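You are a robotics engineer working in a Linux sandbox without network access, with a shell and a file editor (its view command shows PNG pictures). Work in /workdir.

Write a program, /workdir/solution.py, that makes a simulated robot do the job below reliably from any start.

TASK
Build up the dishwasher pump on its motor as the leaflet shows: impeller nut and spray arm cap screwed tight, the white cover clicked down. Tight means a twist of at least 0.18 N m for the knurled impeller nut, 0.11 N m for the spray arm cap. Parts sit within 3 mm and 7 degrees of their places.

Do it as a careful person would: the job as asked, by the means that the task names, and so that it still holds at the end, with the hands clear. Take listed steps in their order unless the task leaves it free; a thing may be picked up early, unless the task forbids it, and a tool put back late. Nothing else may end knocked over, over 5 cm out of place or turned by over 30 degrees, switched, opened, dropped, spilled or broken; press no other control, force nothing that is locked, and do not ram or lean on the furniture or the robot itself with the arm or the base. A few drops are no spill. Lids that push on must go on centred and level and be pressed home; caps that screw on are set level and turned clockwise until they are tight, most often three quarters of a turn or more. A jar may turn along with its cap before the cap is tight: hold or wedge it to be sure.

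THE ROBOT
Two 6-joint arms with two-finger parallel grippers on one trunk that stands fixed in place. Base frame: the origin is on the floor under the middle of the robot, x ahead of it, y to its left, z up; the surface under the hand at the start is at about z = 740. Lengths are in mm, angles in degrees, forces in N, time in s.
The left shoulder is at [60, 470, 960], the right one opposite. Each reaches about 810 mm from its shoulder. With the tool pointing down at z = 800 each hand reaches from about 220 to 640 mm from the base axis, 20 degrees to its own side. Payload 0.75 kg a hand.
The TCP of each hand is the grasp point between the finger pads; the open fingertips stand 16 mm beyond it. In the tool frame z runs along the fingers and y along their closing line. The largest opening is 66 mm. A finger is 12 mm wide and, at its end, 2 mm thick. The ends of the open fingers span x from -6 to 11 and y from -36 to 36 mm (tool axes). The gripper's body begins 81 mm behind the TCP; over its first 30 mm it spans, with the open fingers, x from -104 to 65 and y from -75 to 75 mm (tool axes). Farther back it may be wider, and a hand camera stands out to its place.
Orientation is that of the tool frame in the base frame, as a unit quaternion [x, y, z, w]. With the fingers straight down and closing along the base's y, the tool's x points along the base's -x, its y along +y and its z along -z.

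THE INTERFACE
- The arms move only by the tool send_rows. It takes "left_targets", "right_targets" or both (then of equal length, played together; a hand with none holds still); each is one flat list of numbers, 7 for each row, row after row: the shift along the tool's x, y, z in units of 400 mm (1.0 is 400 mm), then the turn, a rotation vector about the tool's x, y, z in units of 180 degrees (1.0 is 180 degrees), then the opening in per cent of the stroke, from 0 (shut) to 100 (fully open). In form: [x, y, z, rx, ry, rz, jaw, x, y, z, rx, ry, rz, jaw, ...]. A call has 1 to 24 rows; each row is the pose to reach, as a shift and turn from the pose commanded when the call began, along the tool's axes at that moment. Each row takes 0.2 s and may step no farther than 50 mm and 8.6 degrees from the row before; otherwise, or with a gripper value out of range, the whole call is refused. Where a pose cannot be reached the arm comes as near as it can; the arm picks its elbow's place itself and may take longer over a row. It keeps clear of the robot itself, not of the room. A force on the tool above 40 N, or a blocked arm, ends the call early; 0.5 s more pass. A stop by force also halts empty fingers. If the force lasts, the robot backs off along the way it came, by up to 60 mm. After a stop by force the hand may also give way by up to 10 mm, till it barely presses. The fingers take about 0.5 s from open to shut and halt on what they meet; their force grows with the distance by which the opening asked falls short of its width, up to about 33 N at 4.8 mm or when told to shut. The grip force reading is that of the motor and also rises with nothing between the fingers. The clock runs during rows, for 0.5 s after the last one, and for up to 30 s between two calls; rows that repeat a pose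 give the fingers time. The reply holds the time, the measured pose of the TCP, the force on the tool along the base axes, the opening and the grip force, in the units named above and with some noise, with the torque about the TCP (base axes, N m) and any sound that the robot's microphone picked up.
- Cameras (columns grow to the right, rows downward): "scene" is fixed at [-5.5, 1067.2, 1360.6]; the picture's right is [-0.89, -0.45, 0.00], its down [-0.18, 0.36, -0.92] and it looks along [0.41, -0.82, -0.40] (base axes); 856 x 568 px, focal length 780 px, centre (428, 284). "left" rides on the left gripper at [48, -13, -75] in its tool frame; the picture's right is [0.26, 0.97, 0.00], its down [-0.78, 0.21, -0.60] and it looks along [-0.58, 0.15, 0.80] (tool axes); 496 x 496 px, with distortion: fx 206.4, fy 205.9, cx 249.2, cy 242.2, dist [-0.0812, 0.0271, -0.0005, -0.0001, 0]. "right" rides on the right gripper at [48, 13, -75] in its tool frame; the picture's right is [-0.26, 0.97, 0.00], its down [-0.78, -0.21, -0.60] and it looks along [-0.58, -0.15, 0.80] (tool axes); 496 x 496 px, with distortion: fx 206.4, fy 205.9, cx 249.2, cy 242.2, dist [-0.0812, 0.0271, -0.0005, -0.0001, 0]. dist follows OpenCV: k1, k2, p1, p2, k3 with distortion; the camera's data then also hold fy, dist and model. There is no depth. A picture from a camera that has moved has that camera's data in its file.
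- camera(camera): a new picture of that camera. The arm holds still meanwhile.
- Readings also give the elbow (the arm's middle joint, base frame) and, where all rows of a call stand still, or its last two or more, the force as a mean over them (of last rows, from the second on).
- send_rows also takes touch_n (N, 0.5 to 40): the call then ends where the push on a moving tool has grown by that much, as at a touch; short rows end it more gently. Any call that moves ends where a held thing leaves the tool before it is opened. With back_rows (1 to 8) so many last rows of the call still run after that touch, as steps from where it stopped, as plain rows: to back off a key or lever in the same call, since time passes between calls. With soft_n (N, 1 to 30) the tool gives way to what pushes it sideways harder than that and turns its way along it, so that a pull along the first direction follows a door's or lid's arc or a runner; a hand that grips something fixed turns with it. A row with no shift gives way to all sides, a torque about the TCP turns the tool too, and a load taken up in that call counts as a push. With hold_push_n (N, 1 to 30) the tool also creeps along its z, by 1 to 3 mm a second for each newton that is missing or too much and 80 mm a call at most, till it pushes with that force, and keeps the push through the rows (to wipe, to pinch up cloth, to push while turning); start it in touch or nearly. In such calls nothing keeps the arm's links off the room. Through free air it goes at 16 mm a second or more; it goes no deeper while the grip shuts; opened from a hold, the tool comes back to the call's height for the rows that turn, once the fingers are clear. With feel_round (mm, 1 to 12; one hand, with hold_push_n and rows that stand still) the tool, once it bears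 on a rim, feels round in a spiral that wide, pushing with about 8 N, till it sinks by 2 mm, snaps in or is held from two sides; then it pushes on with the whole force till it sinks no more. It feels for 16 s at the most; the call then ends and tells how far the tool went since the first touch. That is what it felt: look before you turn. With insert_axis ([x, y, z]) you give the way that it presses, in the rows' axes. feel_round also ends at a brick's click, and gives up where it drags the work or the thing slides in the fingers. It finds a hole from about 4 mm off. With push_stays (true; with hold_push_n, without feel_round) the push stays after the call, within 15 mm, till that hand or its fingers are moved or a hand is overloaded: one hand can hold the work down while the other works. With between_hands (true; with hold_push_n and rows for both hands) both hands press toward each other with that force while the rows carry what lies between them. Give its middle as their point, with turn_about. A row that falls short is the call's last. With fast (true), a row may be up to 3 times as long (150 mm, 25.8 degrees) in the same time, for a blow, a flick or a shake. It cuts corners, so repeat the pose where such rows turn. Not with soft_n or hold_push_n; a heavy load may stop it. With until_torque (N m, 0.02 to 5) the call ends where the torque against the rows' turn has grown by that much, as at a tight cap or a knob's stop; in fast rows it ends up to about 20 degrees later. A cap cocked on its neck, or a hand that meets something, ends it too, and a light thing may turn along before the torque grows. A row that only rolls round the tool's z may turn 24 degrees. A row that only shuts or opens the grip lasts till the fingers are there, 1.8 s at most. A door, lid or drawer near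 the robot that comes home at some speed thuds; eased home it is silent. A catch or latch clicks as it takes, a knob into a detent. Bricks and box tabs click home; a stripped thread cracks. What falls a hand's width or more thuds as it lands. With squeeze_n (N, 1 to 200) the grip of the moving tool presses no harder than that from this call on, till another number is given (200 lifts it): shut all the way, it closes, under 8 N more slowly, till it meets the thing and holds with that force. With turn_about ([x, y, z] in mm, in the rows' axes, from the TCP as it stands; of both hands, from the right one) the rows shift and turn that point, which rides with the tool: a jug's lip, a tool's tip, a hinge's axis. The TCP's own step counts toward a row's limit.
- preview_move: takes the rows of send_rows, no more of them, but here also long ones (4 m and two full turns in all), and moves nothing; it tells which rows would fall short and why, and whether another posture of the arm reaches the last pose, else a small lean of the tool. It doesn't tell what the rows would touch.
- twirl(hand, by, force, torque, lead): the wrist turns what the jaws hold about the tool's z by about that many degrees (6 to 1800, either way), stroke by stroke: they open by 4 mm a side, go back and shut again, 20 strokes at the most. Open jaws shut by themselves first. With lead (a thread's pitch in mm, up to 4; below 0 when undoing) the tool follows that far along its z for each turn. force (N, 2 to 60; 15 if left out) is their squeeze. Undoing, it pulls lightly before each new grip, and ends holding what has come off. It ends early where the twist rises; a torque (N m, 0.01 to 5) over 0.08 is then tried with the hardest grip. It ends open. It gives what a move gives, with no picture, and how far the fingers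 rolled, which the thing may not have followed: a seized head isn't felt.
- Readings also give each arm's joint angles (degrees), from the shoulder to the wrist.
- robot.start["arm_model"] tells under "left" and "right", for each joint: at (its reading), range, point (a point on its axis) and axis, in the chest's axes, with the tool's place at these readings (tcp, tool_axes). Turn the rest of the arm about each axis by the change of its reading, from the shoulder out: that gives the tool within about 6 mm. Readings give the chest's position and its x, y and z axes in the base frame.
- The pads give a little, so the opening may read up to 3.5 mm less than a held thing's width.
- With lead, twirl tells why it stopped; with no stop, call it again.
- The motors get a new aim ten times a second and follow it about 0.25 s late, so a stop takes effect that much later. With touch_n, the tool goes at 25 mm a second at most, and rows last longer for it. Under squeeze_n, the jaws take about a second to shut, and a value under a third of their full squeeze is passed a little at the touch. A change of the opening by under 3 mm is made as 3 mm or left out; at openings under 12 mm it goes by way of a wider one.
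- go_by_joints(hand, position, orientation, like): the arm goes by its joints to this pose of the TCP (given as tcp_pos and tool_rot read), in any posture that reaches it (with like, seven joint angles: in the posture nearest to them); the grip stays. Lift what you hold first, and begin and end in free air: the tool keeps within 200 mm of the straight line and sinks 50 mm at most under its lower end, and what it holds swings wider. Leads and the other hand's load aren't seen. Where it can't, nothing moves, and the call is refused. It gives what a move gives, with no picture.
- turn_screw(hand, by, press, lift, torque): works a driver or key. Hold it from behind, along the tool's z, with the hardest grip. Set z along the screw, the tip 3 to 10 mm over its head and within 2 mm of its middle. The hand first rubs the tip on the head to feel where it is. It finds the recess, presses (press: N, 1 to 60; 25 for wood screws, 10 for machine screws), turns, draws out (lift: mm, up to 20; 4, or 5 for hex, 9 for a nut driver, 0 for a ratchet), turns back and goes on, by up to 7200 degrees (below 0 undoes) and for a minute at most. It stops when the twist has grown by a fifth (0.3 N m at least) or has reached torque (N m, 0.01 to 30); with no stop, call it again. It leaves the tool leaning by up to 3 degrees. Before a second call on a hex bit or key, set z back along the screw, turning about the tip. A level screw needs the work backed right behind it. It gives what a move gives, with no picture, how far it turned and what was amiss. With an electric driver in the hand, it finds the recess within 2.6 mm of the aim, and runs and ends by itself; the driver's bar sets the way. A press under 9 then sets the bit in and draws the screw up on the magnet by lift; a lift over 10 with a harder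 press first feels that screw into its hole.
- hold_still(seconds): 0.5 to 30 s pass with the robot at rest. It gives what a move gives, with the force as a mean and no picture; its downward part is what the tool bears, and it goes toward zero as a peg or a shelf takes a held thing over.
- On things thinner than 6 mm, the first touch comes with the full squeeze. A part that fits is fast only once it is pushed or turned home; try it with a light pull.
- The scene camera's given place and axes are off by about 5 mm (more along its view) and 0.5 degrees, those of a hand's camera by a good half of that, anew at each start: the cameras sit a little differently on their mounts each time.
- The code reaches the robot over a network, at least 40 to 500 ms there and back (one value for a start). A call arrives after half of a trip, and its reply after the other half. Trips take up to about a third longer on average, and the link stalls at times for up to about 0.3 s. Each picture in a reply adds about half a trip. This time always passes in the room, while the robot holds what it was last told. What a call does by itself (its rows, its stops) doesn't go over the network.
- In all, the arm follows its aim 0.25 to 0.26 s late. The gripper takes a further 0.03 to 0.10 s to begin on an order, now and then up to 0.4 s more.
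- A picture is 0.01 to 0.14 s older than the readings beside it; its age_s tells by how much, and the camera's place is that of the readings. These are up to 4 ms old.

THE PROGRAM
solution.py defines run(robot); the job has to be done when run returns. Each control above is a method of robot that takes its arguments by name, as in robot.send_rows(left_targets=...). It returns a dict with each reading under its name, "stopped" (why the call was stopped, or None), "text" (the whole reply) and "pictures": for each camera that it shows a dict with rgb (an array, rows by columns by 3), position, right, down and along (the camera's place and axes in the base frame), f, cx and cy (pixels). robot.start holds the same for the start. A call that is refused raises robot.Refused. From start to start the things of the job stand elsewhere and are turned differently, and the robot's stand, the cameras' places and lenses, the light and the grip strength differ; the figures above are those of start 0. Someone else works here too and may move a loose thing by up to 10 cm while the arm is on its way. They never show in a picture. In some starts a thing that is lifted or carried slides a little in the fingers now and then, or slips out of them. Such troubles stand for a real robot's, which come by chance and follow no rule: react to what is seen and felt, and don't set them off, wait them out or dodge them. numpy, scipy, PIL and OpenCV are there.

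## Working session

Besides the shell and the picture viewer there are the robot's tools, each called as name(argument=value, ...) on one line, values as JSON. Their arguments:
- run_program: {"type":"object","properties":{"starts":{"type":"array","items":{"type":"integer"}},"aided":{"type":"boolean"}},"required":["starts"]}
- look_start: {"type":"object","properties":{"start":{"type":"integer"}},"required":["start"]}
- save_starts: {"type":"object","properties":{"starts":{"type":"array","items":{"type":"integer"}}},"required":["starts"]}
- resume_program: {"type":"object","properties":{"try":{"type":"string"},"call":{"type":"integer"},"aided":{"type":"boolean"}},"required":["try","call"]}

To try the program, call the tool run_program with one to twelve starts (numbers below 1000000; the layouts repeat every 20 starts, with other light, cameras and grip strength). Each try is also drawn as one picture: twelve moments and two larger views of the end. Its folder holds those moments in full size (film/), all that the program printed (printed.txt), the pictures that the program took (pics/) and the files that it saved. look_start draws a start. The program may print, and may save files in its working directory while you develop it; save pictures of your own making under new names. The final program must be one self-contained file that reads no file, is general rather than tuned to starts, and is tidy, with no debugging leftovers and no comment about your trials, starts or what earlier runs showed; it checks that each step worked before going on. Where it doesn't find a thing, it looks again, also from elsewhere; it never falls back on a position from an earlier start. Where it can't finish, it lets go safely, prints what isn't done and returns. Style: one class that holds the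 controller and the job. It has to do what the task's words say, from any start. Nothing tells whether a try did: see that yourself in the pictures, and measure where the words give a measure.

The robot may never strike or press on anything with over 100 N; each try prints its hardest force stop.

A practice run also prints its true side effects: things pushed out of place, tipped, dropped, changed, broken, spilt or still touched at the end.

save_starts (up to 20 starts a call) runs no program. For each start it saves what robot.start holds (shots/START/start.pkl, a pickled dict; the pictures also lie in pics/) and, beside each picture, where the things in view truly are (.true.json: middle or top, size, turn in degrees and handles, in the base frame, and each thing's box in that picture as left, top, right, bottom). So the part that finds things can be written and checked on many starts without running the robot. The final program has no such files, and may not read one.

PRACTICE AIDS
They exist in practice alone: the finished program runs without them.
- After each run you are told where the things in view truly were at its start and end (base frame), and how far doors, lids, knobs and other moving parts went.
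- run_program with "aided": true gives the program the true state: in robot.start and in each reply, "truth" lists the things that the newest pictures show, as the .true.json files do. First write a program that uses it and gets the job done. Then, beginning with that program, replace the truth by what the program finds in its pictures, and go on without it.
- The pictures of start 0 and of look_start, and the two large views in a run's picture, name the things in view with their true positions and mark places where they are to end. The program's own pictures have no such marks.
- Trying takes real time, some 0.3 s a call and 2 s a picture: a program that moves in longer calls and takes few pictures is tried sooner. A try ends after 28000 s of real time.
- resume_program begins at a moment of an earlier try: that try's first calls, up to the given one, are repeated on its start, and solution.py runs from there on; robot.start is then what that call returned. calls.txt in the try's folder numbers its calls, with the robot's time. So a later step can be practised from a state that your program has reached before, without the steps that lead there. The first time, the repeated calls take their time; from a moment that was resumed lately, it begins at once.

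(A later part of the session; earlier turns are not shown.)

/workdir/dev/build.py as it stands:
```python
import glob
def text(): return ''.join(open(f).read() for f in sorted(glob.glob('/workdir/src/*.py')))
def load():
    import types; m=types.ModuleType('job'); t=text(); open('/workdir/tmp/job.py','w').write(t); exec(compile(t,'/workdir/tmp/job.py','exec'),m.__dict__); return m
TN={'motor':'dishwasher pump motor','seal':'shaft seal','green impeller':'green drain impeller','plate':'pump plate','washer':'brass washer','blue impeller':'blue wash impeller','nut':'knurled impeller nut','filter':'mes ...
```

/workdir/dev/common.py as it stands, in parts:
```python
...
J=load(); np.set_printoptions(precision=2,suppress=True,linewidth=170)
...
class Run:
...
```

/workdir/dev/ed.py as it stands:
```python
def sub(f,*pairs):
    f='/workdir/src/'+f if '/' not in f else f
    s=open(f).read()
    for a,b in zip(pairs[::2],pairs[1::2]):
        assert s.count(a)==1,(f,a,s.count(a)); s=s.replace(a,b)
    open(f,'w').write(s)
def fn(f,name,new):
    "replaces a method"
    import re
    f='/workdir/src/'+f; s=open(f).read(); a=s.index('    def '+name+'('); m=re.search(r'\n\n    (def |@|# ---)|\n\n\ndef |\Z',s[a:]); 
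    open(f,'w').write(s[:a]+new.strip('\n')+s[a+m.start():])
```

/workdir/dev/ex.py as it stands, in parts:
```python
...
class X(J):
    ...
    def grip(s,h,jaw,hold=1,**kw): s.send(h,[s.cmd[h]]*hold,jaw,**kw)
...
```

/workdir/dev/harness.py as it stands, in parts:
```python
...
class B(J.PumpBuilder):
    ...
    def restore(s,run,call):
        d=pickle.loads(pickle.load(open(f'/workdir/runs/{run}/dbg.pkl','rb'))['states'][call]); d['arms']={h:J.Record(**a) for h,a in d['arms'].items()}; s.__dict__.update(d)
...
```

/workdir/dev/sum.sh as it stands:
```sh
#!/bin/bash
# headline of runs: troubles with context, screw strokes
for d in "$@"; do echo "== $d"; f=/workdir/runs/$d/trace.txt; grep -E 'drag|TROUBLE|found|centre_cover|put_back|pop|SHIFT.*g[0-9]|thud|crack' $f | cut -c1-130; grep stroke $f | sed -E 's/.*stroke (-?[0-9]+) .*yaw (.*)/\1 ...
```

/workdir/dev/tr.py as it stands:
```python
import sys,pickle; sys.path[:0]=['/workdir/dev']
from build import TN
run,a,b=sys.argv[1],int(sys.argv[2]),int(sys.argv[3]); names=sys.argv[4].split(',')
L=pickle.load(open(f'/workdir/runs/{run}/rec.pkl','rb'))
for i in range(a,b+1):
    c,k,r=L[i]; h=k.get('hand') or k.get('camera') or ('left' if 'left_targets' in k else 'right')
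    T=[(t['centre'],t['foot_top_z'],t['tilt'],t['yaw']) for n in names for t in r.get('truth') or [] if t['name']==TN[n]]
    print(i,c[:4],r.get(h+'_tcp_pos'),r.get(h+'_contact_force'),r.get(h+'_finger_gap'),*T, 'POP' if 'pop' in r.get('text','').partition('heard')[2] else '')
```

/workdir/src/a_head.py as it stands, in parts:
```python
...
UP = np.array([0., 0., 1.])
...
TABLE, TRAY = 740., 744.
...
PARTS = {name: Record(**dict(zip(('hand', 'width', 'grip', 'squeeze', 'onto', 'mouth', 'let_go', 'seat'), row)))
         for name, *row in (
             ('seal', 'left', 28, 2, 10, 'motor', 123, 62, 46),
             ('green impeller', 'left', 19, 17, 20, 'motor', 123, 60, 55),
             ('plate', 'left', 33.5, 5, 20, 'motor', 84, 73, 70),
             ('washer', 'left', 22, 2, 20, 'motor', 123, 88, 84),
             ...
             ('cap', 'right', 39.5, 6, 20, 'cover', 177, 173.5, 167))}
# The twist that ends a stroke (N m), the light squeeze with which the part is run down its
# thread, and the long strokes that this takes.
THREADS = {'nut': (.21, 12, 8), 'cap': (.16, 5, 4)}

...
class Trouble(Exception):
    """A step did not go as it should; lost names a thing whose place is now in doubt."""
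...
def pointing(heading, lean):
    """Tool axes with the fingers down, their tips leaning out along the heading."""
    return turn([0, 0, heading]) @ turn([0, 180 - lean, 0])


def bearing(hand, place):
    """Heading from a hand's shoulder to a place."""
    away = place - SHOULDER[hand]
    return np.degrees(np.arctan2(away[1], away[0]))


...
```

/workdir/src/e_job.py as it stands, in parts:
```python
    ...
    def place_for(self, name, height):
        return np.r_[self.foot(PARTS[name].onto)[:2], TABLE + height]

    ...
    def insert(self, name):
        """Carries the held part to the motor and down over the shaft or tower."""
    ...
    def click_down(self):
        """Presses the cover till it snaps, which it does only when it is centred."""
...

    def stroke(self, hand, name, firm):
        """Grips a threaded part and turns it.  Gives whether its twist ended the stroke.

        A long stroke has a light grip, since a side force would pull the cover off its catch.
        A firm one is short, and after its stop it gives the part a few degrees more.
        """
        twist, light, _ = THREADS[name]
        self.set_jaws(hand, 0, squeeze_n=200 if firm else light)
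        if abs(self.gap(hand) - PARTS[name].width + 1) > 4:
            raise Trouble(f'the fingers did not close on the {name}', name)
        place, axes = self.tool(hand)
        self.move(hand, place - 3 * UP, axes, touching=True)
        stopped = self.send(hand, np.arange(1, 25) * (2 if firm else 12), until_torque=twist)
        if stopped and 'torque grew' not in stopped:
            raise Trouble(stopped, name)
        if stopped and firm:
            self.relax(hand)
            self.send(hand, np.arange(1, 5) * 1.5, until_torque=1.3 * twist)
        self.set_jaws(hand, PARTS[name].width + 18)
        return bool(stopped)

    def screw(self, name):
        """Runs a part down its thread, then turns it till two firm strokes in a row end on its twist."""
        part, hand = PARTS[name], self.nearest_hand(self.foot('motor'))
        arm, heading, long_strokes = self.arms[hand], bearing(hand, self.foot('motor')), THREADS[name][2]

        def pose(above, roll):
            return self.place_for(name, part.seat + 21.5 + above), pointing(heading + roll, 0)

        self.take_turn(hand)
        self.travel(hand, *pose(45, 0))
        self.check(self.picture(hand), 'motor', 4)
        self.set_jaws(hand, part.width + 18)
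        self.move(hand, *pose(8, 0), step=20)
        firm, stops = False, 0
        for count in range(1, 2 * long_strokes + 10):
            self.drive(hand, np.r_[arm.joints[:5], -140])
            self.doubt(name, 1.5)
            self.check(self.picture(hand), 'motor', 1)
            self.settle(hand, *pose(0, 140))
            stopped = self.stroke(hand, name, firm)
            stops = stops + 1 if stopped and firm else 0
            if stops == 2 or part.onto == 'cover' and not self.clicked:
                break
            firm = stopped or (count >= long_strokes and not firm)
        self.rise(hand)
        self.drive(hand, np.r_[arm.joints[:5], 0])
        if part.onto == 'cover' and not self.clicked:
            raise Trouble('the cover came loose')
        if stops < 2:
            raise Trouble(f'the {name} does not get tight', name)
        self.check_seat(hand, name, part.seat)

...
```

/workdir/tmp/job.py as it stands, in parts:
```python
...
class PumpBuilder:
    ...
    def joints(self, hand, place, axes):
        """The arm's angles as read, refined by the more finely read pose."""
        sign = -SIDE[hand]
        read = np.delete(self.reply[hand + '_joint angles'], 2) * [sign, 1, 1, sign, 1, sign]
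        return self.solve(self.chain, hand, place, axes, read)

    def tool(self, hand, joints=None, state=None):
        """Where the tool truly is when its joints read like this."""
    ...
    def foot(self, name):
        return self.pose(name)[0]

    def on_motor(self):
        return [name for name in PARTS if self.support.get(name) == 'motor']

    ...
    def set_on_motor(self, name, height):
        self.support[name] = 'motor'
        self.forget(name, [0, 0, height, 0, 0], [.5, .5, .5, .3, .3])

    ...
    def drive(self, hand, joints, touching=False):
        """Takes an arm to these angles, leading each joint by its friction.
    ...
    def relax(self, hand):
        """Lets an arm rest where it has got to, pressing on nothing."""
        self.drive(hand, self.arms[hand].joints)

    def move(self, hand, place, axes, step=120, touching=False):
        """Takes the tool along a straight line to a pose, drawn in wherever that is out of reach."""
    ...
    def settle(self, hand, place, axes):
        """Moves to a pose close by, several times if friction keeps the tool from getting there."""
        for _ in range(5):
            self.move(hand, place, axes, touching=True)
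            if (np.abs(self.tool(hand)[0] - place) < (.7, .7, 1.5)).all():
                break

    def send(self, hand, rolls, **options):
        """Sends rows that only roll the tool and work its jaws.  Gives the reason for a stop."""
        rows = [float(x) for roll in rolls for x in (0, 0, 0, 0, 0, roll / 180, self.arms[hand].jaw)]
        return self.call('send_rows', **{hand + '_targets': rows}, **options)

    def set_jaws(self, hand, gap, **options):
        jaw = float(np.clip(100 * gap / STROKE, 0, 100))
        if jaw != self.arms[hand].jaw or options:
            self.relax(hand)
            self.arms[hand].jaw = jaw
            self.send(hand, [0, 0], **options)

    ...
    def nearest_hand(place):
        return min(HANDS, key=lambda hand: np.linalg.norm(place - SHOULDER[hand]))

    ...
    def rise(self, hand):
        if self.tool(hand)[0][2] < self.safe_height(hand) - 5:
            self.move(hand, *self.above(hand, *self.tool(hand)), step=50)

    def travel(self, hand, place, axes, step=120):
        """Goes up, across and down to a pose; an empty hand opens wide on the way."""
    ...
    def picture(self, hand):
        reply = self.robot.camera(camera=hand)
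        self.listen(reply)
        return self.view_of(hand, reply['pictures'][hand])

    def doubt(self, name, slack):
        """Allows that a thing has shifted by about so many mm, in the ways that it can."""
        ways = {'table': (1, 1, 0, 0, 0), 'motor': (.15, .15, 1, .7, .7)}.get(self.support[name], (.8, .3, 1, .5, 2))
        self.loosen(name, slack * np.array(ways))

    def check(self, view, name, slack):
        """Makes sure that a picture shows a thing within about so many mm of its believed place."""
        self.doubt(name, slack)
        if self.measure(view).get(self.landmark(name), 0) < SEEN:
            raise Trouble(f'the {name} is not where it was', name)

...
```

run_program(starts=[1,13], aided=true)

```text
start 1: the program ran to its end; ended at 1475 s after 1335 calls; force stops 0; side effects: none; picture: runs/047_start1/film.png
truly, at the start (base frame, mm): dishwasher pump motor middle [593.0, 70.0, 801.0], turned -84.0 degrees; shaft seal middle [410.0, 207.0, 748.0], turned -90.0 degrees; green drain impeller middle [420.0, 287.0, 758.0], turned -90.0 degrees; pump plate middle [447.0, 389.0, 750.0], turned -70.0 degrees; brass washer middle [480.0, 207.0, 748.0], turned -90.0 degrees; blue wash impeller middle [565.0, 237.0, 754.0], turned -90.0 degrees; mesh filter middle [595.0, 387.0, 766.0], turned -90.0 degrees; red bearing ring middle [503.0, -133.0, 748.0], turned -97.0 degrees; red bearing ring middle [409.0, -240.0, 748.0], turned 59.0 degrees; spray arm middle [511.0, -321.0, 753.0], turned -7.0 degrees; knurled impeller nut middle [645.0, 237.0, 750.0], turned -90.0 degrees; pump cover middle [607.0, -186.0, 795.0], turned -97.0 degrees; spray arm cap middle [419.0, -164.0, 757.0], turned -97.0 degrees;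 spray arm tray middle [521.0, -236.0, 746.0], turned -97.0 degrees; wide pump tray middle [525.0, 322.0, 746.0], turned -90.0 degrees
truly, at the end (base frame, mm): dishwasher pump motor middle [387.0, 52.0, 801.0], turned -68.0 degrees; pump plate middle [386.0, 51.0, 816.0], turned -178.0 degrees; mesh filter middle [386.0, 53.0, 809.0], turned -134.0 degrees; red bearing ring middle [385.0, 51.0, 902.0], turned -15.0 degrees; spray arm middle [385.0, 51.0, 889.0], turned -62.0 degrees; pump cover middle [386.0, 51.0, 865.0], turned -149.0 degrees; spray arm cap middle [386.0, 51.0, 920.0], turned -172.0 degrees; wide pump tray middle [525.0, 322.0, 746.0], turned -90.0 degrees; spray arm tray middle [521.0, -236.0, 746.0], turned -97.0 degrees; ginger tin middle [485.0, -685.0, 778.0], turned -95.0 degrees; nutmeg tin middle [565.0, -685.0, 778.0], turned -84.0 degrees
247 washer: stopped (left hand): the held thing left the tool; the commanded pose is now the measured one
473 nut: stopped in row 24 (left hand): the held thing left the tool; the commanded pose is now the measured one
709 lower ring: stopped (right hand): the held thing left the tool; the commanded pose is now the measured one
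786 lower ring: the lower ring cannot be brought there as it sits in the fingers
1049 cap: the cover came loose
1162 cap: the cover came loose
1281 cap: the cover came loose
1328 cap: the cover came loose
Not done: cap
calls 1336 clock 1475.1 cpu 50

start 13: the program ran to its end; ended at 1218 s after 1252 calls; force stops 0; side effects: none; picture: runs/047_start13/film.png
truly, at the start (base frame, mm): dishwasher pump motor middle [527.0, -56.0, 801.0], turned -124.0 degrees; shaft seal middle [419.0, 127.0, 748.0], turned -91.0 degrees; green drain impeller middle [431.0, 206.0, 758.0], turned -91.0 degrees; pump plate middle [438.0, 341.0, 750.0], turned -102.0 degrees; brass washer middle [489.0, 125.0, 748.0], turned -91.0 degrees; blue wash impeller middle [575.0, 153.0, 754.0], turned -91.0 degrees; mesh filter middle [608.0, 302.0, 766.0], turned -91.0 degrees; red bearing ring middle [495.0, -227.0, 748.0], turned -90.0 degrees; red bearing ring middle [448.0, -342.0, 748.0], turned -168.0 degrees; spray arm middle [525.0, -412.0, 753.0], turned 0.0 degrees; knurled impeller nut middle [655.0, 151.0, 750.0], turned -91.0 degrees; pump cover middle [605.0, -267.0, 795.0], turned -90.0 degrees; spray arm cap middle [415.0, -267.0, 757.0], turned -90.0 degrees; spray arm tray middle [525.0, -327.0, 746.0], turned -90.0 degrees; wide pump tray middle [537.0, 239.0, 746.0], turned -91.0 degrees
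truly, at the end (base frame, mm): dishwasher pump motor middle [400.0, -54.0, 801.0], turned -135.0 degrees; pump plate middle [401.0, -54.0, 816.0], turned 133.0 degrees; blue wash impeller middle [400.0, -54.0, 842.0], turned -163.0 degrees; mesh filter middle [400.0, -54.0, 809.0], turned -129.0 degrees; red bearing ring middle [402.0, -53.0, 902.0], turned -166.0 degrees; red bearing ring middle [401.0, -53.0, 876.0], turned 128.0 degrees; spray arm middle [402.0, -53.0, 889.0], turned -77.0 degrees; knurled impeller nut middle [400.0, -54.0, 858.0], turned -140.0 degrees; pump cover middle [401.0, -54.0, 865.0], turned -155.0 degrees; spray arm cap middle [401.0, -54.0, 920.0], turned -178.0 degrees; spray arm tray middle [525.0, -327.0, 746.0], turned -90.0 degrees; wide pump tray middle [537.0, 239.0, 746.0], turned -91.0 degrees
300 blue impeller: the blue impeller is not where it was
848 cap: the cover came loose
990 cap: the cover came loose
1114 cap: the cover came loose
1245 cap: the cover came loose
Not done: cap
calls 1253 clock 1218.2 cpu 41
```

```bash
cd /workdir; dev/sum.sh 047_start1 048_start13
```

```text
== 047_start1
[28] drag [595.8  64.4 740. ] -> [387.2  49.  740. ]
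[247]   STOP stopped (left hand): the held thing left the tool; the commanded pose is now the measured one ['heard: thud']
[247] TROUBLE stopped (left hand): the held thing left the tool; the commanded pose is now the measured one
[255] found 92.8 166.6 -0.6 t0.5 (90 167 4 t0)
[473] TROUBLE stopped in row 24 (left hand): the held thing left the tool; the commanded pose is now the measured one
[486] found 0.0 0.0 114.0 t0.0 (0 0 112 t0)
[594] found 221.5 -242.0 4.1 t1.1 (220 -238 4 t0)
[709] TROUBLE stopped (right hand): the held thing left the tool; the commanded pose is now the measured one
[709] put_back lower ring
[769] found 1.1 -0.2 170.1 t1.2 (-1 0 162 t13)
[786] TROUBLE the lower ring cannot be brought there as it sits in the fingers
[786] put_back lower ring
[810] found 114.8 -186.8 5.1 t0.7 (115 -186 4 t0)
[1044]   STOP  ['heard: pop']
[1049] TROUBLE the cover came loose
[1076] centre_cover left
[1156]   STOP  ['heard: pop']
[1162] TROUBLE the cover came loose
[1191] centre_cover left
[1273]   STOP  ['heard: pop']
[1281] TROUBLE the cover came loose
[1320]   STOP  ['heard: pop']
[1328] TROUBLE the cover came loose
287:-44.0 287:28.0 287:104.0 287:177.0 287:-109.0 288:-34.0 288:41.0 287:-145.0 175:-148.0 13:-149.0 2:-150.0 15:-151.0 2:-151.0 288:-4.0 288:68.0 287:146.0 267:-99.0 47:-146.0 80:-151.0 9:-160.0 6:-166.0 11:-163.0 4:-167.0 6:-172.0 
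== 048_start13
grep: /workdir/runs/048_start13/trace.txt: No such file or directory
grep: /workdir/runs/048_start13/trace.txt: No such file or directory
```

```bash
cd /workdir; sed -n '/screw cap/,$p' runs/047_start13/trace.txt | grep -v 'g[0-9.]* Fz' | sed 's/; the commanded.*\[/[/; s/stopped in row//' | cut -c1-150; sed -n '/screw cap/,$p' runs/047_start1/trace.txt | grep -v 'g[0-9.]* Fz' | sed 's/; the commanded.*\[/[/; s/stopped in row//' | cut -c1-150
```

```text
[830] screw cap
[841]    shut 38.5 tool miss [ 1.3 -0.2  0.9] F [1.9, 2.1, 2.2]
[843]   STOP  ['heard: pop']
[843]    stroke 287 T [-0.05, -0.07, 0.04] F [0.1, 0.0, 2.4] [  0.6   0.3 184.1] gap 38.2 yaw 9.0
[848] TROUBLE the cover came loose
[848] click_down
[854] press_cover right
[875]    cover -0.1 -0.2 75.5 t0.1 (1 1 74 t0)
[875] centre_cover right
[887] close_on right head 7 lean 0
[900]    shut 38.8 tool miss [-0.3  0.1  3.6] F [-1.9, -1.8, -0.2]
[914]    cover -0.6 0.2 81.7 t0.5 (0 0 75 t0)
[914] press_cover right
[929]   STOP  ['heard: snap']
[932]    cover -0.6 0.2 81.7 t0.5 (0 0 74 t0)
[932] screw cap
[945]    shut 39.5 tool miss [ 1.3 -0.7  0.7] F [1.8, 1.8, 0.5]
[947]    stroke 287 T [-0.09, -0.02, 0.0] F [0.5, 0.6, 3.4] [  3.    0.3 184.8] gap 39.5 yaw 83.0
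[954]    shut 38.5 tool miss [ 1.2 -0.8  1.1] F [1.7, 0.3, 2.2]
[956]    stroke 288 T [-0.06, 0.04, 0.04] F [0.7, -0.6, 3.3] [  2.9   0.3 186.2] gap 38.5 yaw 159.0
[964]    shut 39.8 tool miss [ 1.1 -0.8  1.5] F [0.9, 0.6, 0.4]
[966]   STOP  23 (right hand): the torque grew by the amount asked[]
[966]    stroke 268 T [0.01, -0.05, -0.1] F [0.5, 0.4, 0.2] [  2.1   2.  184.6] gap 39.0 yaw -86.0
[973]    shut 38.5 tool miss [ 0.8 -0.9  0.9] F [1.3, 1.4, 0.8]
[975]   STOP  6 (right hand): the torque grew by the amount asked[]
[975]    stroke 7 T [-0.04, -0.06, -0.04] F [-2.0, -1.9, 1.1] [  2.6   0.3 189.3] gap 38.2 yaw -93.0
[977]   STOP  3 (right hand): the torque grew by the amount asked[]
[977]    stroke 0 T [-0.07, 0.0, -0.01] F [-0.8, -1.9, 0.6] [  2.5   0.3 189.3] gap 38.2 yaw -93.0
[984]   STOP  ['heard: pop']
[984]    shut 37.8 tool miss [-0.1 -0.4  0.5] F [1.6, 0.0, -0.1]
[986]    stroke 47 T [-0.1, -0.11, 0.12] F [0.0, -0.2, 5.1] [  2.5   1.3 188.7] gap 37.8 yaw -140.0
[990] TROUBLE the cover came loose
[990] click_down
[996] press_cover right
[1021]    cover 1.7 1.2 75.0 t0.8 (1 2 74 t0)
[1021] centre_cover right
[1037] close_on right head 139 lean 0
[1052]    shut 38.2 tool miss [ 0.7  0.1 -0.3] F [0.3, -0.8, -0.1]
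[1064]    cover 0.1 0.3 82.2 t0.7 (0 0 75 t0)
[1064] press_cover right
[1080]   STOP  ['heard: snap']
[1083]    cover 0.1 0.3 82.2 t0.7 (0 0 74 t0)
[1083] screw cap
[1096]    shut 39.5 tool miss [-0.2 -0.6  1.2] F [-1.0, -2.6, -0.7]
[1098]   STOP  3 (right hand): the torque grew by the amount asked[]
[1098]    stroke 26 T [-0.01, -0.06, -0.09] F [-1.7, -2.1, 0.7] [  0.6  -0.3 186.5] gap 39.5 yaw -140.0
[1106]   STOP  ['heard: pop']
[1106]    shut 38.8 tool miss [ 0.3 -0.6 -0.7] F [0.9, 1.7, 0.0]
[1108]   STOP  9 (right hand): the torque grew by the amount asked[]
[1108]    stroke 16 T [-0.13, -0.09, -0.09] F [-1.7, -1.3, 1.5] [  2.2  -0.6 187.8] gap 38.8 yaw -156.0
[1110]    stroke 6 T [-0.13, -0.02, 0.03] F [1.7, 0.6, 0.4] [  2.   -0.4 187.9] gap 38.8 yaw -162.0
[1114] TROUBLE the cover came loose
[1114] click_down
[1121] press_cover right
[1141]    cover 1.1 -0.2 75.2 t1.0 (1 2 74 t0)
[1141] centre_cover right
[1156] close_on right head 118 lean 0
[1170]    shut 38.0 tool miss [-0.5 -0.3 -1.3] F [-0.8, -1.5, 0.0]
[1184]    cover -0.3 -0.3 81.7 t0.8 (0 1 75 t0)
[1184] press_cover right
[1200]   STOP  ['heard: snap']
[1203]    cover -0.3 -0.3 81.7 t0.8 (0 0 74 t0)
[1203] screw cap
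[1216]    shut 39.2 tool miss [ 0.2 -0.4 -1.4] F [1.3, 2.3, 0.4]
[1218]   STOP  6 (right hand): the torque grew by the amount asked[]
[1218]    stroke 45 T [0.08, -0.06, -0.1] F [-2.4, -1.9, 0.8] [ -1.2   1.1 181.8] gap 39.2 yaw -163.0
[1225]    shut 38.5 tool miss [ 0.1 -0.9 -0. ] F [2.2, 0.7, 2.1]
[1227]   STOP  3 (right hand): the torque grew by the amount asked[]
[1227]    stroke 1 T [-0.09, -0.17, -0.21] F [-1.4, -0.9, -0.3] [  1.1  -1.6 188.3] gap 38.5 yaw -163.0
[1229]   STOP  3 (right hand): the torque grew by the amount asked[]
[1229]    stroke 1 T [0.02, -0.13, -0.19] F [-1.8, -2.1, -0.6] [  1.2  -1.6 188.3] gap 38.5 yaw -163.0
[1237]   STOP  ['heard: pop']
[1237]    shut 38.8 tool miss [ 0.3 -0.3 -1.6] F [2.5, 1.8, 2.0]
[1239]   STOP  7 (right hand): the torque grew by the amount asked[]
[1239]    stroke 10 T [-0.01, -0.1, -0.04] F [-0.2, -2.5, 0.2] [  1.7  -0.5 186.9] gap 38.5 yaw -173.0
[1241]    stroke 6 T [-0.28, 0.07, 0.06] F [2.4, 2.0, 2.8] [  2.6  -0.7 187. ] gap 38.5 yaw -178.0
[1245] TROUBLE the cover came loose
[1001] screw cap
[1019]    shut 38.5 tool miss [1.  1.4 0.4] F [1.3, -0.8, 0.4]
[1021]    stroke 288 T [-0.17, -0.07, -0.01] F [-0.9, -0.7, 2.2] [  1.8   0.  183.7] gap 38.5 yaw -4.0
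[1029]    shut 40.0 tool miss [1.6 0.9 0.9] F [0.9, -1.1, -1.1]
[1031]    stroke 288 T [-0.12, -0.09, 0.02] F [-0.6, 0.7, 0.2] [  2.3  -0.2 183.2] gap 39.6 yaw 68.0
[1042]    shut 38.9 tool miss [ 1.5 -1.7  1.4] F [1.2, -1.9, -0.2]
[1044]   STOP  ['heard: pop']
[1044]    stroke 287 T [-0.04, 0.07, 0.06] F [-1.7, 1.4, 0.5] [  1.7  -0.6 183.5] gap 38.5 yaw 146.0
[1049] TROUBLE the cover came loose
[1049] click_down
[1056] press_cover left
[1076]    cover 0.4 -0.2 75.4 t0.4 (-1 0 74 t0)
[1076] centre_cover left
[1091] close_on left head 5 lean 0
[1107]    shut 38.5 tool miss [ 0.3 -0.1  0.2] F [-1.2, 0.7, 0.0]
[1117]    cover -0.3 -0.2 80.8 t0.8 (0 1 75 t0)
[1117] press_cover left
[1132]   STOP  ['heard: snap']
[1135]    cover -0.3 -0.2 80.8 t0.8 (0 0 74 t0)
[1135] screw cap
[1147]    shut 39.6 tool miss [ 1.   0.3 -0.2] F [1.5, -1.4, -0.3]
[1149]   STOP  23 (left hand): the torque grew by the amount asked[]
[1149]    stroke 267 T [0.0, 0.04, -0.03] F [1.2, -2.8, 0.9] [  2.2  -0.5 182.4] gap 38.9 yaw -99.0
[1156]   STOP  ['heard: pop']
[1156]    shut 38.5 tool miss [-0.3 -0.  -0.4] F [-0.2, -0.1, -0.4]
[1158]    stroke 47 T [-0.08, 0.0, 0.13] F [1.0, -1.1, 9.8] [  0.7  -2.6 187.5] gap 38.5 yaw -146.0
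[1162] TROUBLE the cover came loose
[1162] click_down
[1169] press_cover left
[1191]    cover -0.0 -1.3 74.7 t1.2 (0 -1 74 t0)
[1191] centre_cover left
[1204] close_on left head -39 lean 0
[1217]    shut 38.1 tool miss [-0.   0.7 -1.5] F [2.7, -2.8, 1.2]
[1235]    cover 0.9 0.6 77.6 t0.7 (0 0 75 t0)
[1235] press_cover left
[1249]   STOP  ['heard: snap']
[1252]    cover 0.9 0.6 77.6 t0.7 (0 0 74 t0)
[1252] screw cap
[1264]    shut 39.2 tool miss [ 1.9  0.1 -0.3] F [1.3, 0.3, -0.2]
[1266]   STOP  8 (left hand): the torque grew by the amount asked[]
[1266]    stroke 80 T [-0.06, 0.03, -0.1] F [1.2, 0.2, 1.4] [  4.9   1.1 182.7] gap 39.2 yaw -151.0
[1273]   STOP  ['heard: pop']
[1273]    shut 38.9 tool miss [ 0.3 -0.1 -0.6] F [-0.3, 0.3, 0.6]
[1275]   STOP  7 (left hand): the torque grew by the amount asked[]
[1275]    stroke 9 T [0.01, 0.16, -0.07] F [0.8, 0.1, 3.3] [  1.7  -0.1 187.6] gap 38.9 yaw -160.0
[1277]    stroke 6 T [0.09, 0.06, 0.0] F [1.4, -2.3, 0.1] [  1.8  -0.3 187.9] gap 38.9 yaw -166.0
[1281] TROUBLE the cover came loose
[1281] click_down
[1285] press_cover left
[1296]   STOP  ['heard: snap']
[1299]    cover 0.6 1.1 74.6 t0.4 (0 0 74 t0)
[1299] screw cap
[1310]    shut 38.5 tool miss [2.  0.3 0.4] F [4.1, -3.4, 0.4]
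[1312]   STOP  3 (left hand): the torque grew by the amount asked[]
[1312]    stroke 11 T [0.06, 0.09, -0.12] F [2.7, -5.0, -0.1] [  2.2  -1.2 185. ] gap 39.6 yaw -163.0
[1320]   STOP  ['heard: pop']
[1320]    shut 37.7 tool miss [ 0.5 -0.4  1.4] F [0.1, 0.2, 0.3]
[1322]   STOP  3 (left hand): the torque grew by the amount asked[]
[1322]    stroke 4 T [0.01, 0.21, -0.04] F [1.0, 0.0, 2.6] [  2.2  -0.9 189.6] gap 37.7 yaw -167.0
[1324]    stroke 6 T [0.11, 0.19, 0.03] F [2.4, -3.5, 1.1] [  1.9  -1.2 189.6] gap 37.7 yaw -172.0
[1328] TROUBLE the cover came loose
```

```bash
cd /workdir; cat > dev/t13.py <<'E'
import sys,pickle; sys.path[:0]=['/workdir/dev']
from common import *
np.set_printoptions(precision=1,suppress=True,linewidth=200,sign=' ')
for run in sys.argv[1:]:
    R=Run(run); L=R.L; b=R.b; print(run)
    def at(i):
        d=pickle.loads(R.D['states'][i]); d['arms']={h:J.Record(**a) for h,a in d['arms'].items()}; b.__dict__.update(d); b.reply=L[i][2]
    for i,(c,k,r) in enumerate(L):
        if c=='send_rows' and 'squeeze_n' in k and i+2<len(L) and 'until_torque' in L[i+2][1]:
            h='left' if 'left_targets' in k else 'right'
            at(i-1); name='cap' if 'cap' in b.on_motor() else 'nut'
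            if name=='nut' and len(sys.argv)>2: continue
            p0,A=b.tool(h); f=b.foot(name); on=b.foot(J.PARTS[name].onto); m=b.foot('motor'); ra=b.state.copy(); ra[b.slot[h][11:]]=0; r0=b.tool(h,state=ra)[0]
            at(i); p1=b.tool(h)[0]; r1=b.tool(h,state=ra)[0]
            at(i+2); r2=b.tool(h,state=ra)[0]; sw=b.arms[h].joints[5]+140
            print(i,name,k['squeeze_n'],'part-tool',((f-p0)@A)[:2],'onto-tool',((on-p0)@A)[:2],'motor-tool',((m-p0)@A)[:2],'play',b.state[b.slot[h][14:16]],'moved',((p1-p0)@A)[:2],'swing %.0f'%sw,((r2-r1)@A)[:2],'POP' if any('pop' in L[j][2].get('text','').partition('heard')[2] for j in (i,)) else 'pop' if 'pop' in L[i+2][2]['text'].partition('heard')[2] else '')
E
python dev/t13.py 047_start13 047_start1 043_start0 040_start0
```

```text
047_start13
841 cap 5 part-tool [-0.7 -0.3] onto-tool [-0.4 -0.8] motor-tool [-0.4 -1.1] play [ 0.1  0.1] moved [ 0.9 -0.2] swing 285 [-0.5 -0.6] pop
945 cap 5 part-tool [ 1.9  1.1] onto-tool [-0.4  1.2] motor-tool [-2.2  2.4] play [ 0.2  0.1] moved [ 0.9  1.5] swing 285 [ 0.3  0.4] 
954 cap 5 part-tool [ 2.4  0.7] onto-tool [ 0.1 -0. ] motor-tool [-1.6  0.7] play [ 0.2  0.1] moved [ 1.2  1.1] swing 285 [ 0.2  0.4] 
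964 cap 5 part-tool [ 1.9  0.8] onto-tool [-0.3  0.1] motor-tool [-2.2  1. ] play [ 0.2  0.1] moved [ 0.9  1.1] swing 265 [-0.2 -1.4] 
973 cap 200 part-tool [ 1.3  0.6] onto-tool [-1.   0.6] motor-tool [-3.3  1.9] play [ 0.2  0.1] moved [ 0.4  1. ] swing 5 [ 0.2  0. ] 
984 cap 200 part-tool [ 1.3  1. ] onto-tool [ 0.3  0.7] motor-tool [-1.4  1.9] play [ 0.2  0.1] moved [-0.1  0.6] swing 45 [ 1.2 -0.4] POP
1096 cap 5 part-tool [ 0.5  0.3] onto-tool [-0.2  0.1] motor-tool [-1.1 -0.3] play [-0.1 -0.1] moved [-0.4  0.4] swing 24 [-0.  -0.5] 
1106 cap 200 part-tool [ 1.1  1.2] onto-tool [ 0.4  0.9] motor-tool [-0.5  0.5] play [-0.1 -0.1] moved [ 0.6  1.4] swing 14 [ 1.  -0.1] POP
1216 cap 5 part-tool [ 0.8  0.3] onto-tool [-0.1  0.4] motor-tool [-0.9 -0.1] play [-0.1 -0. ] moved [ 0.2  0.6] swing 43 [-1.9 -2.5] 
1225 cap 200 part-tool [ 1.  -0.1] onto-tool [ 0.2 -0. ] motor-tool [-0.6 -0.4] play [-0.1  0. ] moved [ 0.1  0.4] swing -1 [ 0.1  0.2] 
1237 cap 200 part-tool [ 1.1  1.2] onto-tool [ 0.6  1. ] motor-tool [-0.   0.4] play [-0.1 -0. ] moved [ 0.6  1.1] swing 7 [ 0.5 -0.3] POP
047_start1
1019 cap 5 part-tool [ 0.6 -0.1] onto-tool [ 0.6  0.4] motor-tool [ 0.4  1. ] play [ 0.2 -0.2] moved [-0.8 -0.8] swing 284 [ 1.6 -0.4] 
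1029 cap 5 part-tool [ 0.3  0.1] onto-tool [ 0.   0.8] motor-tool [-0.2  1.2] play [ 0.1 -0.2] moved [-0.8 -0.8] swing 284 [ 1.2 -0.4] 
1042 cap 5 part-tool [-1.2  1.9] onto-tool [-2.5  3.1] motor-tool [-3.3  4.1] play [ 0.1 -0.2] moved [ 0.2  0.8] swing 284 [-1.1  0.3] pop
1147 cap 5 part-tool [ 1.2 -1. ] onto-tool [-0.2  0.1] motor-tool [-1.5  0.4] play [-0.5 -0.3] moved [-0.3 -1.2] swing 263 [-0.8 -1.9] 
1156 cap 200 part-tool [ 0.2 -1. ] onto-tool [-1.1 -0.5] motor-tool [-2.6 -0.4] play [-0.4 -0.3] moved [-0.6 -0.1] swing 43 [ 1.  -0.7] POP
1264 cap 5 part-tool [ 0.6 -1.4] onto-tool [ 0.5 -0.7] motor-tool [ 2.1 -0.2] play [-0.2 -0.2] moved [-0.1 -2.5] swing 76 [-0.2 -2.5] 
1273 cap 200 part-tool [-0.  -0.8] onto-tool [-0.8  0. ] motor-tool [ 0.2  0.7] play [-0.1 -0.1] moved [-0.4 -0.3] swing 6 [ 1.2 -0.7] POP
1310 cap 5 part-tool [ 0. -1.] onto-tool [-0.2  0.4] motor-tool [ 0.5  1.5] play [-0.2 -0.5] moved [-0.4 -1.9] swing 7 [ 2.2  0.7] 
1320 cap 200 part-tool [-0.5 -0.5] onto-tool [-0.9  0.9] motor-tool [-0.2  2.1] play [-0.1 -0.4] moved [-0.1  0. ] swing 0 [ 1.3 -0.7] POP
043_start0
827 cap 5 part-tool [ 1.1 -0. ] onto-tool [ 0.8 -0.4] motor-tool [ 1.  -0.3] play [-0.  -0.1] moved [ 0.3 -0.5] swing 288 [ 0.9  0.2] 
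840 cap 5 part-tool [-0.4  0.1] onto-tool [-1.2  0.3] motor-tool [-1.3  0.6] play [-0.  -0.1] moved [-0.7 -0.4] swing 288 [ 0.3 -0.3] 
849 cap 5 part-tool [ 0.4  1.1] onto-tool [-1.1  0.9] motor-tool [-1.4  1.2] play [-0.  -0.1] moved [ 0.1  0.1] swing 288 [ 0.1 -0.5] 
858 cap 5 part-tool [ 0.4  1.3] onto-tool [-1.3  1.2] motor-tool [-1.8  1.5] play [-0.  -0.1] moved [ 0.1  0.4] swing 235 [-0.9 -0.9] 
867 cap 200 part-tool [ 0.7  1. ] onto-tool [-0.5  0.6] motor-tool [-0.7  0.7] play [-0.  -0.1] moved [-0.   0.1] swing 8 [ 0.2  0. ] 
878 cap 200 part-tool [-0.   1.2] onto-tool [-1.3  1.3] motor-tool [-1.7  1.7] play [-0.  -0.1] moved [-0.4  0.3] swing 1 [ 0.1 -0.2] 
040_start0
815 cap 200 part-tool [-0.7  0.5] onto-tool [-0.5  0.6] motor-tool [-0.1  0.7] play [-0.1 -0.1] moved [ 0.4 -0.4] swing 288 [ 0.2 -1.4] pop
856 cap 200 part-tool [ 1.8 -0.1] onto-tool [-0.1  0.4] motor-tool [-0.  -0.1] play [ 0.2 -0.4] moved [-0.4 -0.8] swing 288 [ 1.4  1. ] 
866 cap 200 part-tool [ 1.4  0.2] onto-tool [-0.7  0.7] motor-tool [-0.9  0.4] play [ 0.1 -0.4] moved [-0.7 -1.1] swing 288 [ 1.7  0.7] 
875 cap 200 part-tool [ 1.2  0.4] onto-tool [-0.9  1.2] motor-tool [-1.1  1. ] play [ 0.1 -0.3] moved [-0.2 -0.4] swing 235 [ 1.4  0.7] 
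884 cap 200 part-tool [ 1.6  0.4] onto-tool [ 0.1  1.1] motor-tool [ 0.3  1. ] play [ 0.1 -0.3] moved [-0.4 -0.8] swing 2 [ 0.2 -0.1] 
```

```bash
cd /workdir; sed -n '/^\[44[0-9]\]/,/^\[60[0-9]\]/p' runs/047_start1/trace.txt | sed 's/; the commanded.*\[/[/; s/stopped in row//' | cut -c1-150; python dev/tr.py 047_start1 468 476 nut; grep -n '^47[0-4]' runs/047_start1/calls.txt | cut -c1-200
```

```text
[440]    stroke 287 T [0.07, 0.12, 0.04] F [0.6, -0.2, 8.0] [  1.2  -0.7 129.7] gap 25.2 yaw -109.0
[444]   0.4 -0.7 115.5 t1.1 (0 0 114 t0) .61 m.71 g43.3 Fz-0
[451]    shut 24.8 tool miss [ 1.3  0.9 -1.5] F [0.8, 1.1, 0.5]
[453]    stroke 288 T [0.09, 0.06, 0.04] F [-0.8, 0.5, 12.2] [  0.7   0.1 129.8] gap 24.8 yaw -34.0
[457]   0.4 -0.9 114.8 t1.1 (0 0 113 t0) .60 m.72 g43.7 Fz0
[462]    shut 25.5 tool miss [ 1.1  0.3 -0.2] F [0.6, 0.8, -0.3]
[464]    stroke 288 T [0.11, 0.05, 0.0] F [-0.1, -0.1, 8.5] [  1.3  -0.3 130.6] gap 25.5 yaw 41.0
[468]   0.5 -0.9 113.9 t1.1 (0 0 112 t0) .62 m.70 g43.3 Fz-0
[471]    shut 24.8 tool miss [ 1.1  0.  -0.6] F [2.2, -2.6, -0.6]
[473]   STOP  24 (left hand): the held thing left the tool[]
[473]    stroke 287 T [0.06, 0.03, 0.02] F [5.2, -5.8, -1.2] [ 12.4  -0.5 131.2] gap 0.0 yaw -145.0
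[473] TROUBLE  24 (left hand): the held thing left the tool; the commanded pose is now the measured one
[478] search nut
[486]   0.0 0.0 114.0 t0.0 (0 0 112 t0) .59 m.76 g65.9 Fz-0
[486] found 0.0 0.0 114.0 t0.0 (0 0 112 t0)
[486] screw nut
[488]   0.1 0.3 114.3 t0.1 (0 0 112 t0) .63 m.75 g65.9 Fz-2
[494]   0.3 -0.3 112.4 t1.7 (0 0 112 t0) .56 m.70 g42.9 Fz-1
[497]    shut 25.2 tool miss [ 1.2  0.8 -0.4] F [-0.6, 0.7, -0.9]
[499]   STOP  16 (left hand): the torque grew by the amount asked[]
[499]    stroke 175 T [-0.01, 0.06, -0.11] F [-4.0, 5.7, 2.5] [ -1.7   3.2 129.1] gap 24.4 yaw -148.0
[503]   0.5 -0.8 112.8 t2.3 (0 0 112 t0) .57 m.68 g43.3 Fz0
[506]    shut 24.8 tool miss [ 1.2  0.4 -1. ] F [1.1, -1.0, -2.9]
[508]   STOP  8 (left hand): the torque grew by the amount asked[]
[508]    stroke 13 T [0.01, 0.05, -0.04] F [1.4, -1.0, 2.2] [  1.5  -0.4 131.6] gap 24.1 yaw -149.0
[510]   STOP  4 (left hand): the torque grew by the amount asked[]
[510]    stroke 2 T [0.07, 0.11, -0.16] F [1.0, -2.5, 1.9] [  1.5  -0.4 131.6] gap 24.1 yaw -150.0
[514]   0.6 -1.1 113.1 t1.9 (0 0 112 t0) .62 m.70 g43.3 Fz-0
[517]    shut 24.8 tool miss [ 1.8  0.1 -1. ] F [1.9, -1.7, -0.6]
[519]   STOP  9 (left hand): the torque grew by the amount asked[]
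[519]    stroke 15 T [0.05, 0.1, -0.08] F [0.7, -2.5, 2.3] [  1.8  -1.  131.2] gap 24.1 yaw -151.0
[521]   STOP  4 (left hand): the torque grew by the amount asked[]
[521]    stroke 2 T [0.06, 0.12, -0.15] F [1.2, -1.4, 2.8] [  1.8  -1.1 131.2] gap 24.4 yaw -151.0
[525] check_seat left nut 112
[528]   0.5 -0.1 112.8 t0.0 (0 0 112 t0) .63 m.75 g65.9 Fz1
[528] pick filter 0
[528] close_on left head -9 lean 8
[533]   211.2 333.9 4.7 t0.2 (208 335 4 t0) .76 m.00 g65.9 Fz1
[538]   211.0 334.0 4.7 t0.2 (208 335 4 t0) .75 m.00 g24.1 Fz2
[543]    shut 2.2 tool miss [-0.5 -0.2 -0.5] F [-1.9, 0.0, 0.0]
[546]   211.1 332.7 39.0 t0.5 (208 334 38 t0) .66 m.00 g2.2 Fz-3
[554]   -0.2 0.7 145.1 t0.6 (-1 1 143 t0) .59 m.61 g2.2 Fz-1
[557]   -1.4 -0.1 128.7 t0.4 (-2 0 127 t0) .60 m.61 g2.2 Fz-0 ->129
[563]   -0.9 -0.7 63.8 t0.5 (-1 0 62 t0) .71 m.60 g2.2 Fz1 ->65
[565]   -0.8 -0.5 57.8 t0.3 (-1 0 56 t0) .69 m.56 g2.2 Fz1 ->59
[567]   -0.9 -0.1 53.4 t0.3 (-1 1 52 t0) .58 m.52 g2.2 Fz1 ->54
[569]   -0.8 -0.4 48.6 t0.4 (-1 0 47 t0) .61 m.57 g2.2 Fz1 ->49
[571]   -0.1 -0.4 47.9 t0.2 (0 0 46 t0) .60 m.57 g2.2 Fz-2 ->48
[577] check_seat left filter 46
[580]   0.2 -0.5 46.9 t0.2 (-1 0 46 t0) .71 m.71 g65.9 Fz0
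[580] search cover
[594]   221.5 -242.0 4.1 t1.1 (220 -238 4 t0) .58 m.46 g65.9 Fz1
[594] found 221.5 -242.0 4.1 t1.1 (220 -238 4 t0)
[594] pick cover 0
[594] close_on right head 27 lean 16
[598]   219.4 -239.6 3.0 t1.1 (220 -238 4 t0) .66 m.00 g65.9 Fz-1
[603]   219.4 -239.2 2.7 t1.1 (220 -238 4 t0) .61 m.00 g44.0 Fz2
468 came None None None ([389.0, 52.0, 858.0], [852.0, 864.0], 0, 41.0) 
469 go_b [388.4, 53.9, 872.7] [-1.9, 1.3, -1.2] 43.3 ([389.0, 52.0, 858.0], [852.0, 864.0], 0, 41.0) 
470 go_b [388.4, 53.8, 872.9] [-0.4, -0.7, 0.5] 43.3 ([389.0, 52.0, 858.0], [852.0, 864.0], 0, 41.0) 
471 send [389.2, 53.9, 873.2] [2.2, -2.6, -0.6] 24.8 ([389.0, 52.0, 858.0], [852.0, 864.0], 0, 42.0) 
472 go_b [389.5, 53.6, 872.4] [-1.1, 0.4, 12.0] 25.2 ([389.0, 52.0, 858.0], [852.0, 864.0], 0, 42.0) 
473 send [400.5, 53.3, 871.4] [5.2, -5.8, -1.2] 0.0 ([383.0, 58.0, 862.0], [855.0, 869.0], 4, -145.0) 
474 go_b [405.7, 54.1, 872.5] [8.7, -6.0, -2.1] 0.0 ([388.0, 53.0, 858.0], [852.0, 865.0], 1, -145.0) 
475 send [407.9, 56.8, 872.8] [4.8, -1.5, -2.5] 12.9 ([389.0, 53.0, 858.0], [852.0, 864.0], 0, -145.0) 
476 go_b [408.4, 56.3, 882.5] [0.2, -1.0, -2.2] 12.9 ([389.0, 53.0, 858.0], [852.0, 864.0], 0, -145.0) 
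470:470 522.8 s go_by_joints
471:471 525.1 s send_rows
472:472 526.1 s go_by_joints
473:473 533.8 s send_rows
474:474 534.7 s go_by_joints
```

```bash
cd /workdir
cd dev; python - <<'E'
from ed import *
sub('a_head.py','''# The twist that ends a stroke (N m), the light squeeze with which the part is run down its
# thread, and the long strokes that this takes.
THREADS = {'nut': (.21, 12, 8), 'cap': (.16, 5, 4)}''','''# How a threaded part is run down and how it is tightened: the squeezes that take hold of it, and the
# twist (N m) that ends a stroke.  The cap is taken softly, as a side force pulls the cover off its catch.
THREADS = {'nut': (((200,), .21), ((200,), .21)),
           'cap': (((3,), .07), ((6, 200), .16))}''')
fn('e_job.py','stroke','''
    def stroke(self, hand, name, firm):
        """Grips a threaded part and turns it.  Gives whether its twist ended the stroke.

        A firm stroke is short and slow, and after its stop it gives the part a few degrees more.
        """
        squeezes, twist = THREADS[name][firm]
        for squeeze in squeezes:
            self.set_jaws(hand, 0, squeeze_n=squeeze)
        if abs(self.gap(hand) - PARTS[name].width + 1) > 4:
            raise Trouble(f'the fingers did not close on the {name}', name)
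        place, axes = self.tool(hand)
        self.move(hand, place - 2.5 * UP, axes, touching=True)
        stopped = self.send(hand, np.arange(1, 25) * (2 if firm else 12), until_torque=twist)
        if stopped and 'torque grew' not in stopped:
            raise Trouble(stopped, name)
        if stopped and firm:
            self.relax(hand)
            self.send(hand, np.arange(1, 5) * 1.5, until_torque=1.3 * twist)
        self.set_jaws(hand, PARTS[name].width + 18)
        return bool(stopped)
''')
sub('e_job.py',"""        arm, heading, long_strokes = self.arms[hand], bearing(hand, self.foot('motor')), THREADS[name][2]
""","""        arm, heading = self.arms[hand], bearing(hand, self.foot('motor'))
""","""return self.place_for(name, part.seat + 21.5 + above), pointing(heading + roll, 0)""",
"""return np.r_[self.foot(name)[:2], TABLE + part.seat + part.grip + 18 + above], pointing(heading + roll, 0)""",
"for count in range(1, 2 * long_strokes + 10):","for _ in range(20):",
"            firm = stopped or (count >= long_strokes and not firm)\n","            firm = stopped\n")
E
cd ..; python dev/tr.py 047_start13 826 831 cap; cat > dev/x_cycle.py <<'E'
import sys; sys.path.insert(0,'/workdir/dev'); import harness
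import numpy as np
J=harness.J
def undo(b,name):
    part=J.PARTS[name]; h=b.nearest_hand(b.foot('motor')); arm=b.arms[h]; head=J.bearing(h,b.foot('motor')); b.say('undo')
    pose=lambda a,r:(np.r_[b.foot(name)[:2],740+part.seat+26+a],J.pointing(head+r,0))
    b.travel(h,*pose(45,0)); b.check(b.picture(h),'motor',4); b.set_jaws(h,part.width+18); b.move(h,*pose(8,0),step=20)
    for k in range(6):
        b.drive(h,np.r_[arm.joints[:5],140]); b.doubt(name,2); b.check(b.picture(h),'motor',1); b.settle(h,*pose(0,-140))
        b.set_jaws(h,0,squeeze_n=3)
        if k==0: b.set_jaws(h,0,squeeze_n=20)
        b.send(h,-np.arange(1,25)*(2 if k==0 else 12),until_torque=1); b.set_jaws(h,part.width+18)
    b.rise(h); b.drive(h,np.r_[arm.joints[:5],0]); b.set_on_motor(name,part.let_go)
def make(run,call,n):
    def job(b):
        b.restore(run,call); b.cur='cap'
        for k in range(n):
            for _ in range(3):
                try:
                    if not b.clicked: b.click_down()
                    b.screw('cap'); break
                except J.Trouble: pass
            if k<n-1: undo(b,'cap')
    return lambda robot: harness.run(robot,job,call)
E
cat > solution.py <<'E'
import sys; sys.path.insert(0,'/workdir/dev'); import x_cycle
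run=x_cycle.make('047_start13',829,3)
E
```

```text
826 go_b [397.9, -48.8, 953.9] [-1.1, -0.2, -2.9] 52.0 ([400.0, -55.0, 926.0], [913.0, 940.0], 0, -69.0) 
827 go_b [397.3, -48.7, 975.2] [-0.5, 0.0, -1.9] 52.0 ([400.0, -55.0, 926.0], [913.0, 940.0], 0, -69.0) 
828 go_b [398.1, -47.9, 977.0] [0.9, 1.3, 1.1] 52.0 ([400.0, -55.0, 926.0], [913.0, 940.0], 0, -69.0) 
829 send [398.0, -48.0, 976.9] [2.1, 1.5, 0.5] 66.0 ([400.0, -55.0, 926.0], [913.0, 940.0], 0, -69.0) 
830 came None None None ([400.0, -55.0, 926.0], [913.0, 940.0], 0, -69.0) 
831 go_b [397.8, -49.0, 971.3] [-3.7, -4.7, -2.2] 66.0 ([400.0, -55.0, 926.0], [913.0, 940.0], 0, -69.0) 
```

resume_program(try="047_start13", call=829, aided=true)

```text
start 13: the program ran to its end; ended at 1462 s after 495 calls; force stops 0; side effects: none; picture: runs/048_start13/film.png
truly, at the start (base frame, mm): dishwasher pump motor middle [527.0, -56.0, 801.0], turned -124.0 degrees; shaft seal middle [419.0, 127.0, 748.0], turned -91.0 degrees; green drain impeller middle [431.0, 206.0, 758.0], turned -91.0 degrees; pump plate middle [438.0, 341.0, 750.0], turned -102.0 degrees; brass washer middle [489.0, 125.0, 748.0], turned -91.0 degrees; blue wash impeller middle [575.0, 153.0, 754.0], turned -91.0 degrees; mesh filter middle [608.0, 302.0, 766.0], turned -91.0 degrees; red bearing ring middle [495.0, -227.0, 748.0], turned -90.0 degrees; red bearing ring middle [448.0, -342.0, 748.0], turned -168.0 degrees; spray arm middle [525.0, -412.0, 753.0], turned 0.0 degrees; knurled impeller nut middle [655.0, 151.0, 750.0], turned -91.0 degrees; pump cover middle [605.0, -267.0, 795.0], turned -90.0 degrees; spray arm cap middle [415.0, -267.0, 757.0], turned -90.0 degrees; spray arm tray middle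 [525.0, -327.0, 746.0], turned -90.0 degrees; wide pump tray middle [537.0, 239.0, 746.0], turned -91.0 degrees
truly, at the end (base frame, mm): dishwasher pump motor middle [400.0, -54.0, 801.0], turned -135.0 degrees; shaft seal middle [400.0, -55.0, 790.0], turned -110.0 degrees; green drain impeller middle [400.0, -54.0, 809.0], turned -120.0 degrees; pump plate middle [399.0, -55.0, 816.0], turned -105.0 degrees; brass washer middle [400.0, -54.0, 828.0], turned -111.0 degrees; blue wash impeller middle [400.0, -54.0, 842.0], turned -163.0 degrees; mesh filter middle [400.0, -55.0, 809.0], turned -129.0 degrees; red bearing ring middle [400.0, -54.0, 902.0], turned 134.0 degrees; spray arm middle [400.0, -54.0, 889.0], turned -125.0 degrees; knurled impeller nut middle [400.0, -54.0, 858.0], turned -139.0 degrees; pump cover middle [400.0, -54.0, 865.0], turned 159.0 degrees; spray arm cap middle [400.0, -54.0, 920.0], turned 138.0 degrees; spray arm tray middle [525.0, -327.0, 746.0], turned -90.0 degrees; wide pump tray middle [537.0, 239.0, 746.0], turned -91.0 degrees; pump leaflet middle [820.0, -52.0, 873.0], turned -90.0 degrees
1086 calls 1325 clock 1461.6 cpu 10
```

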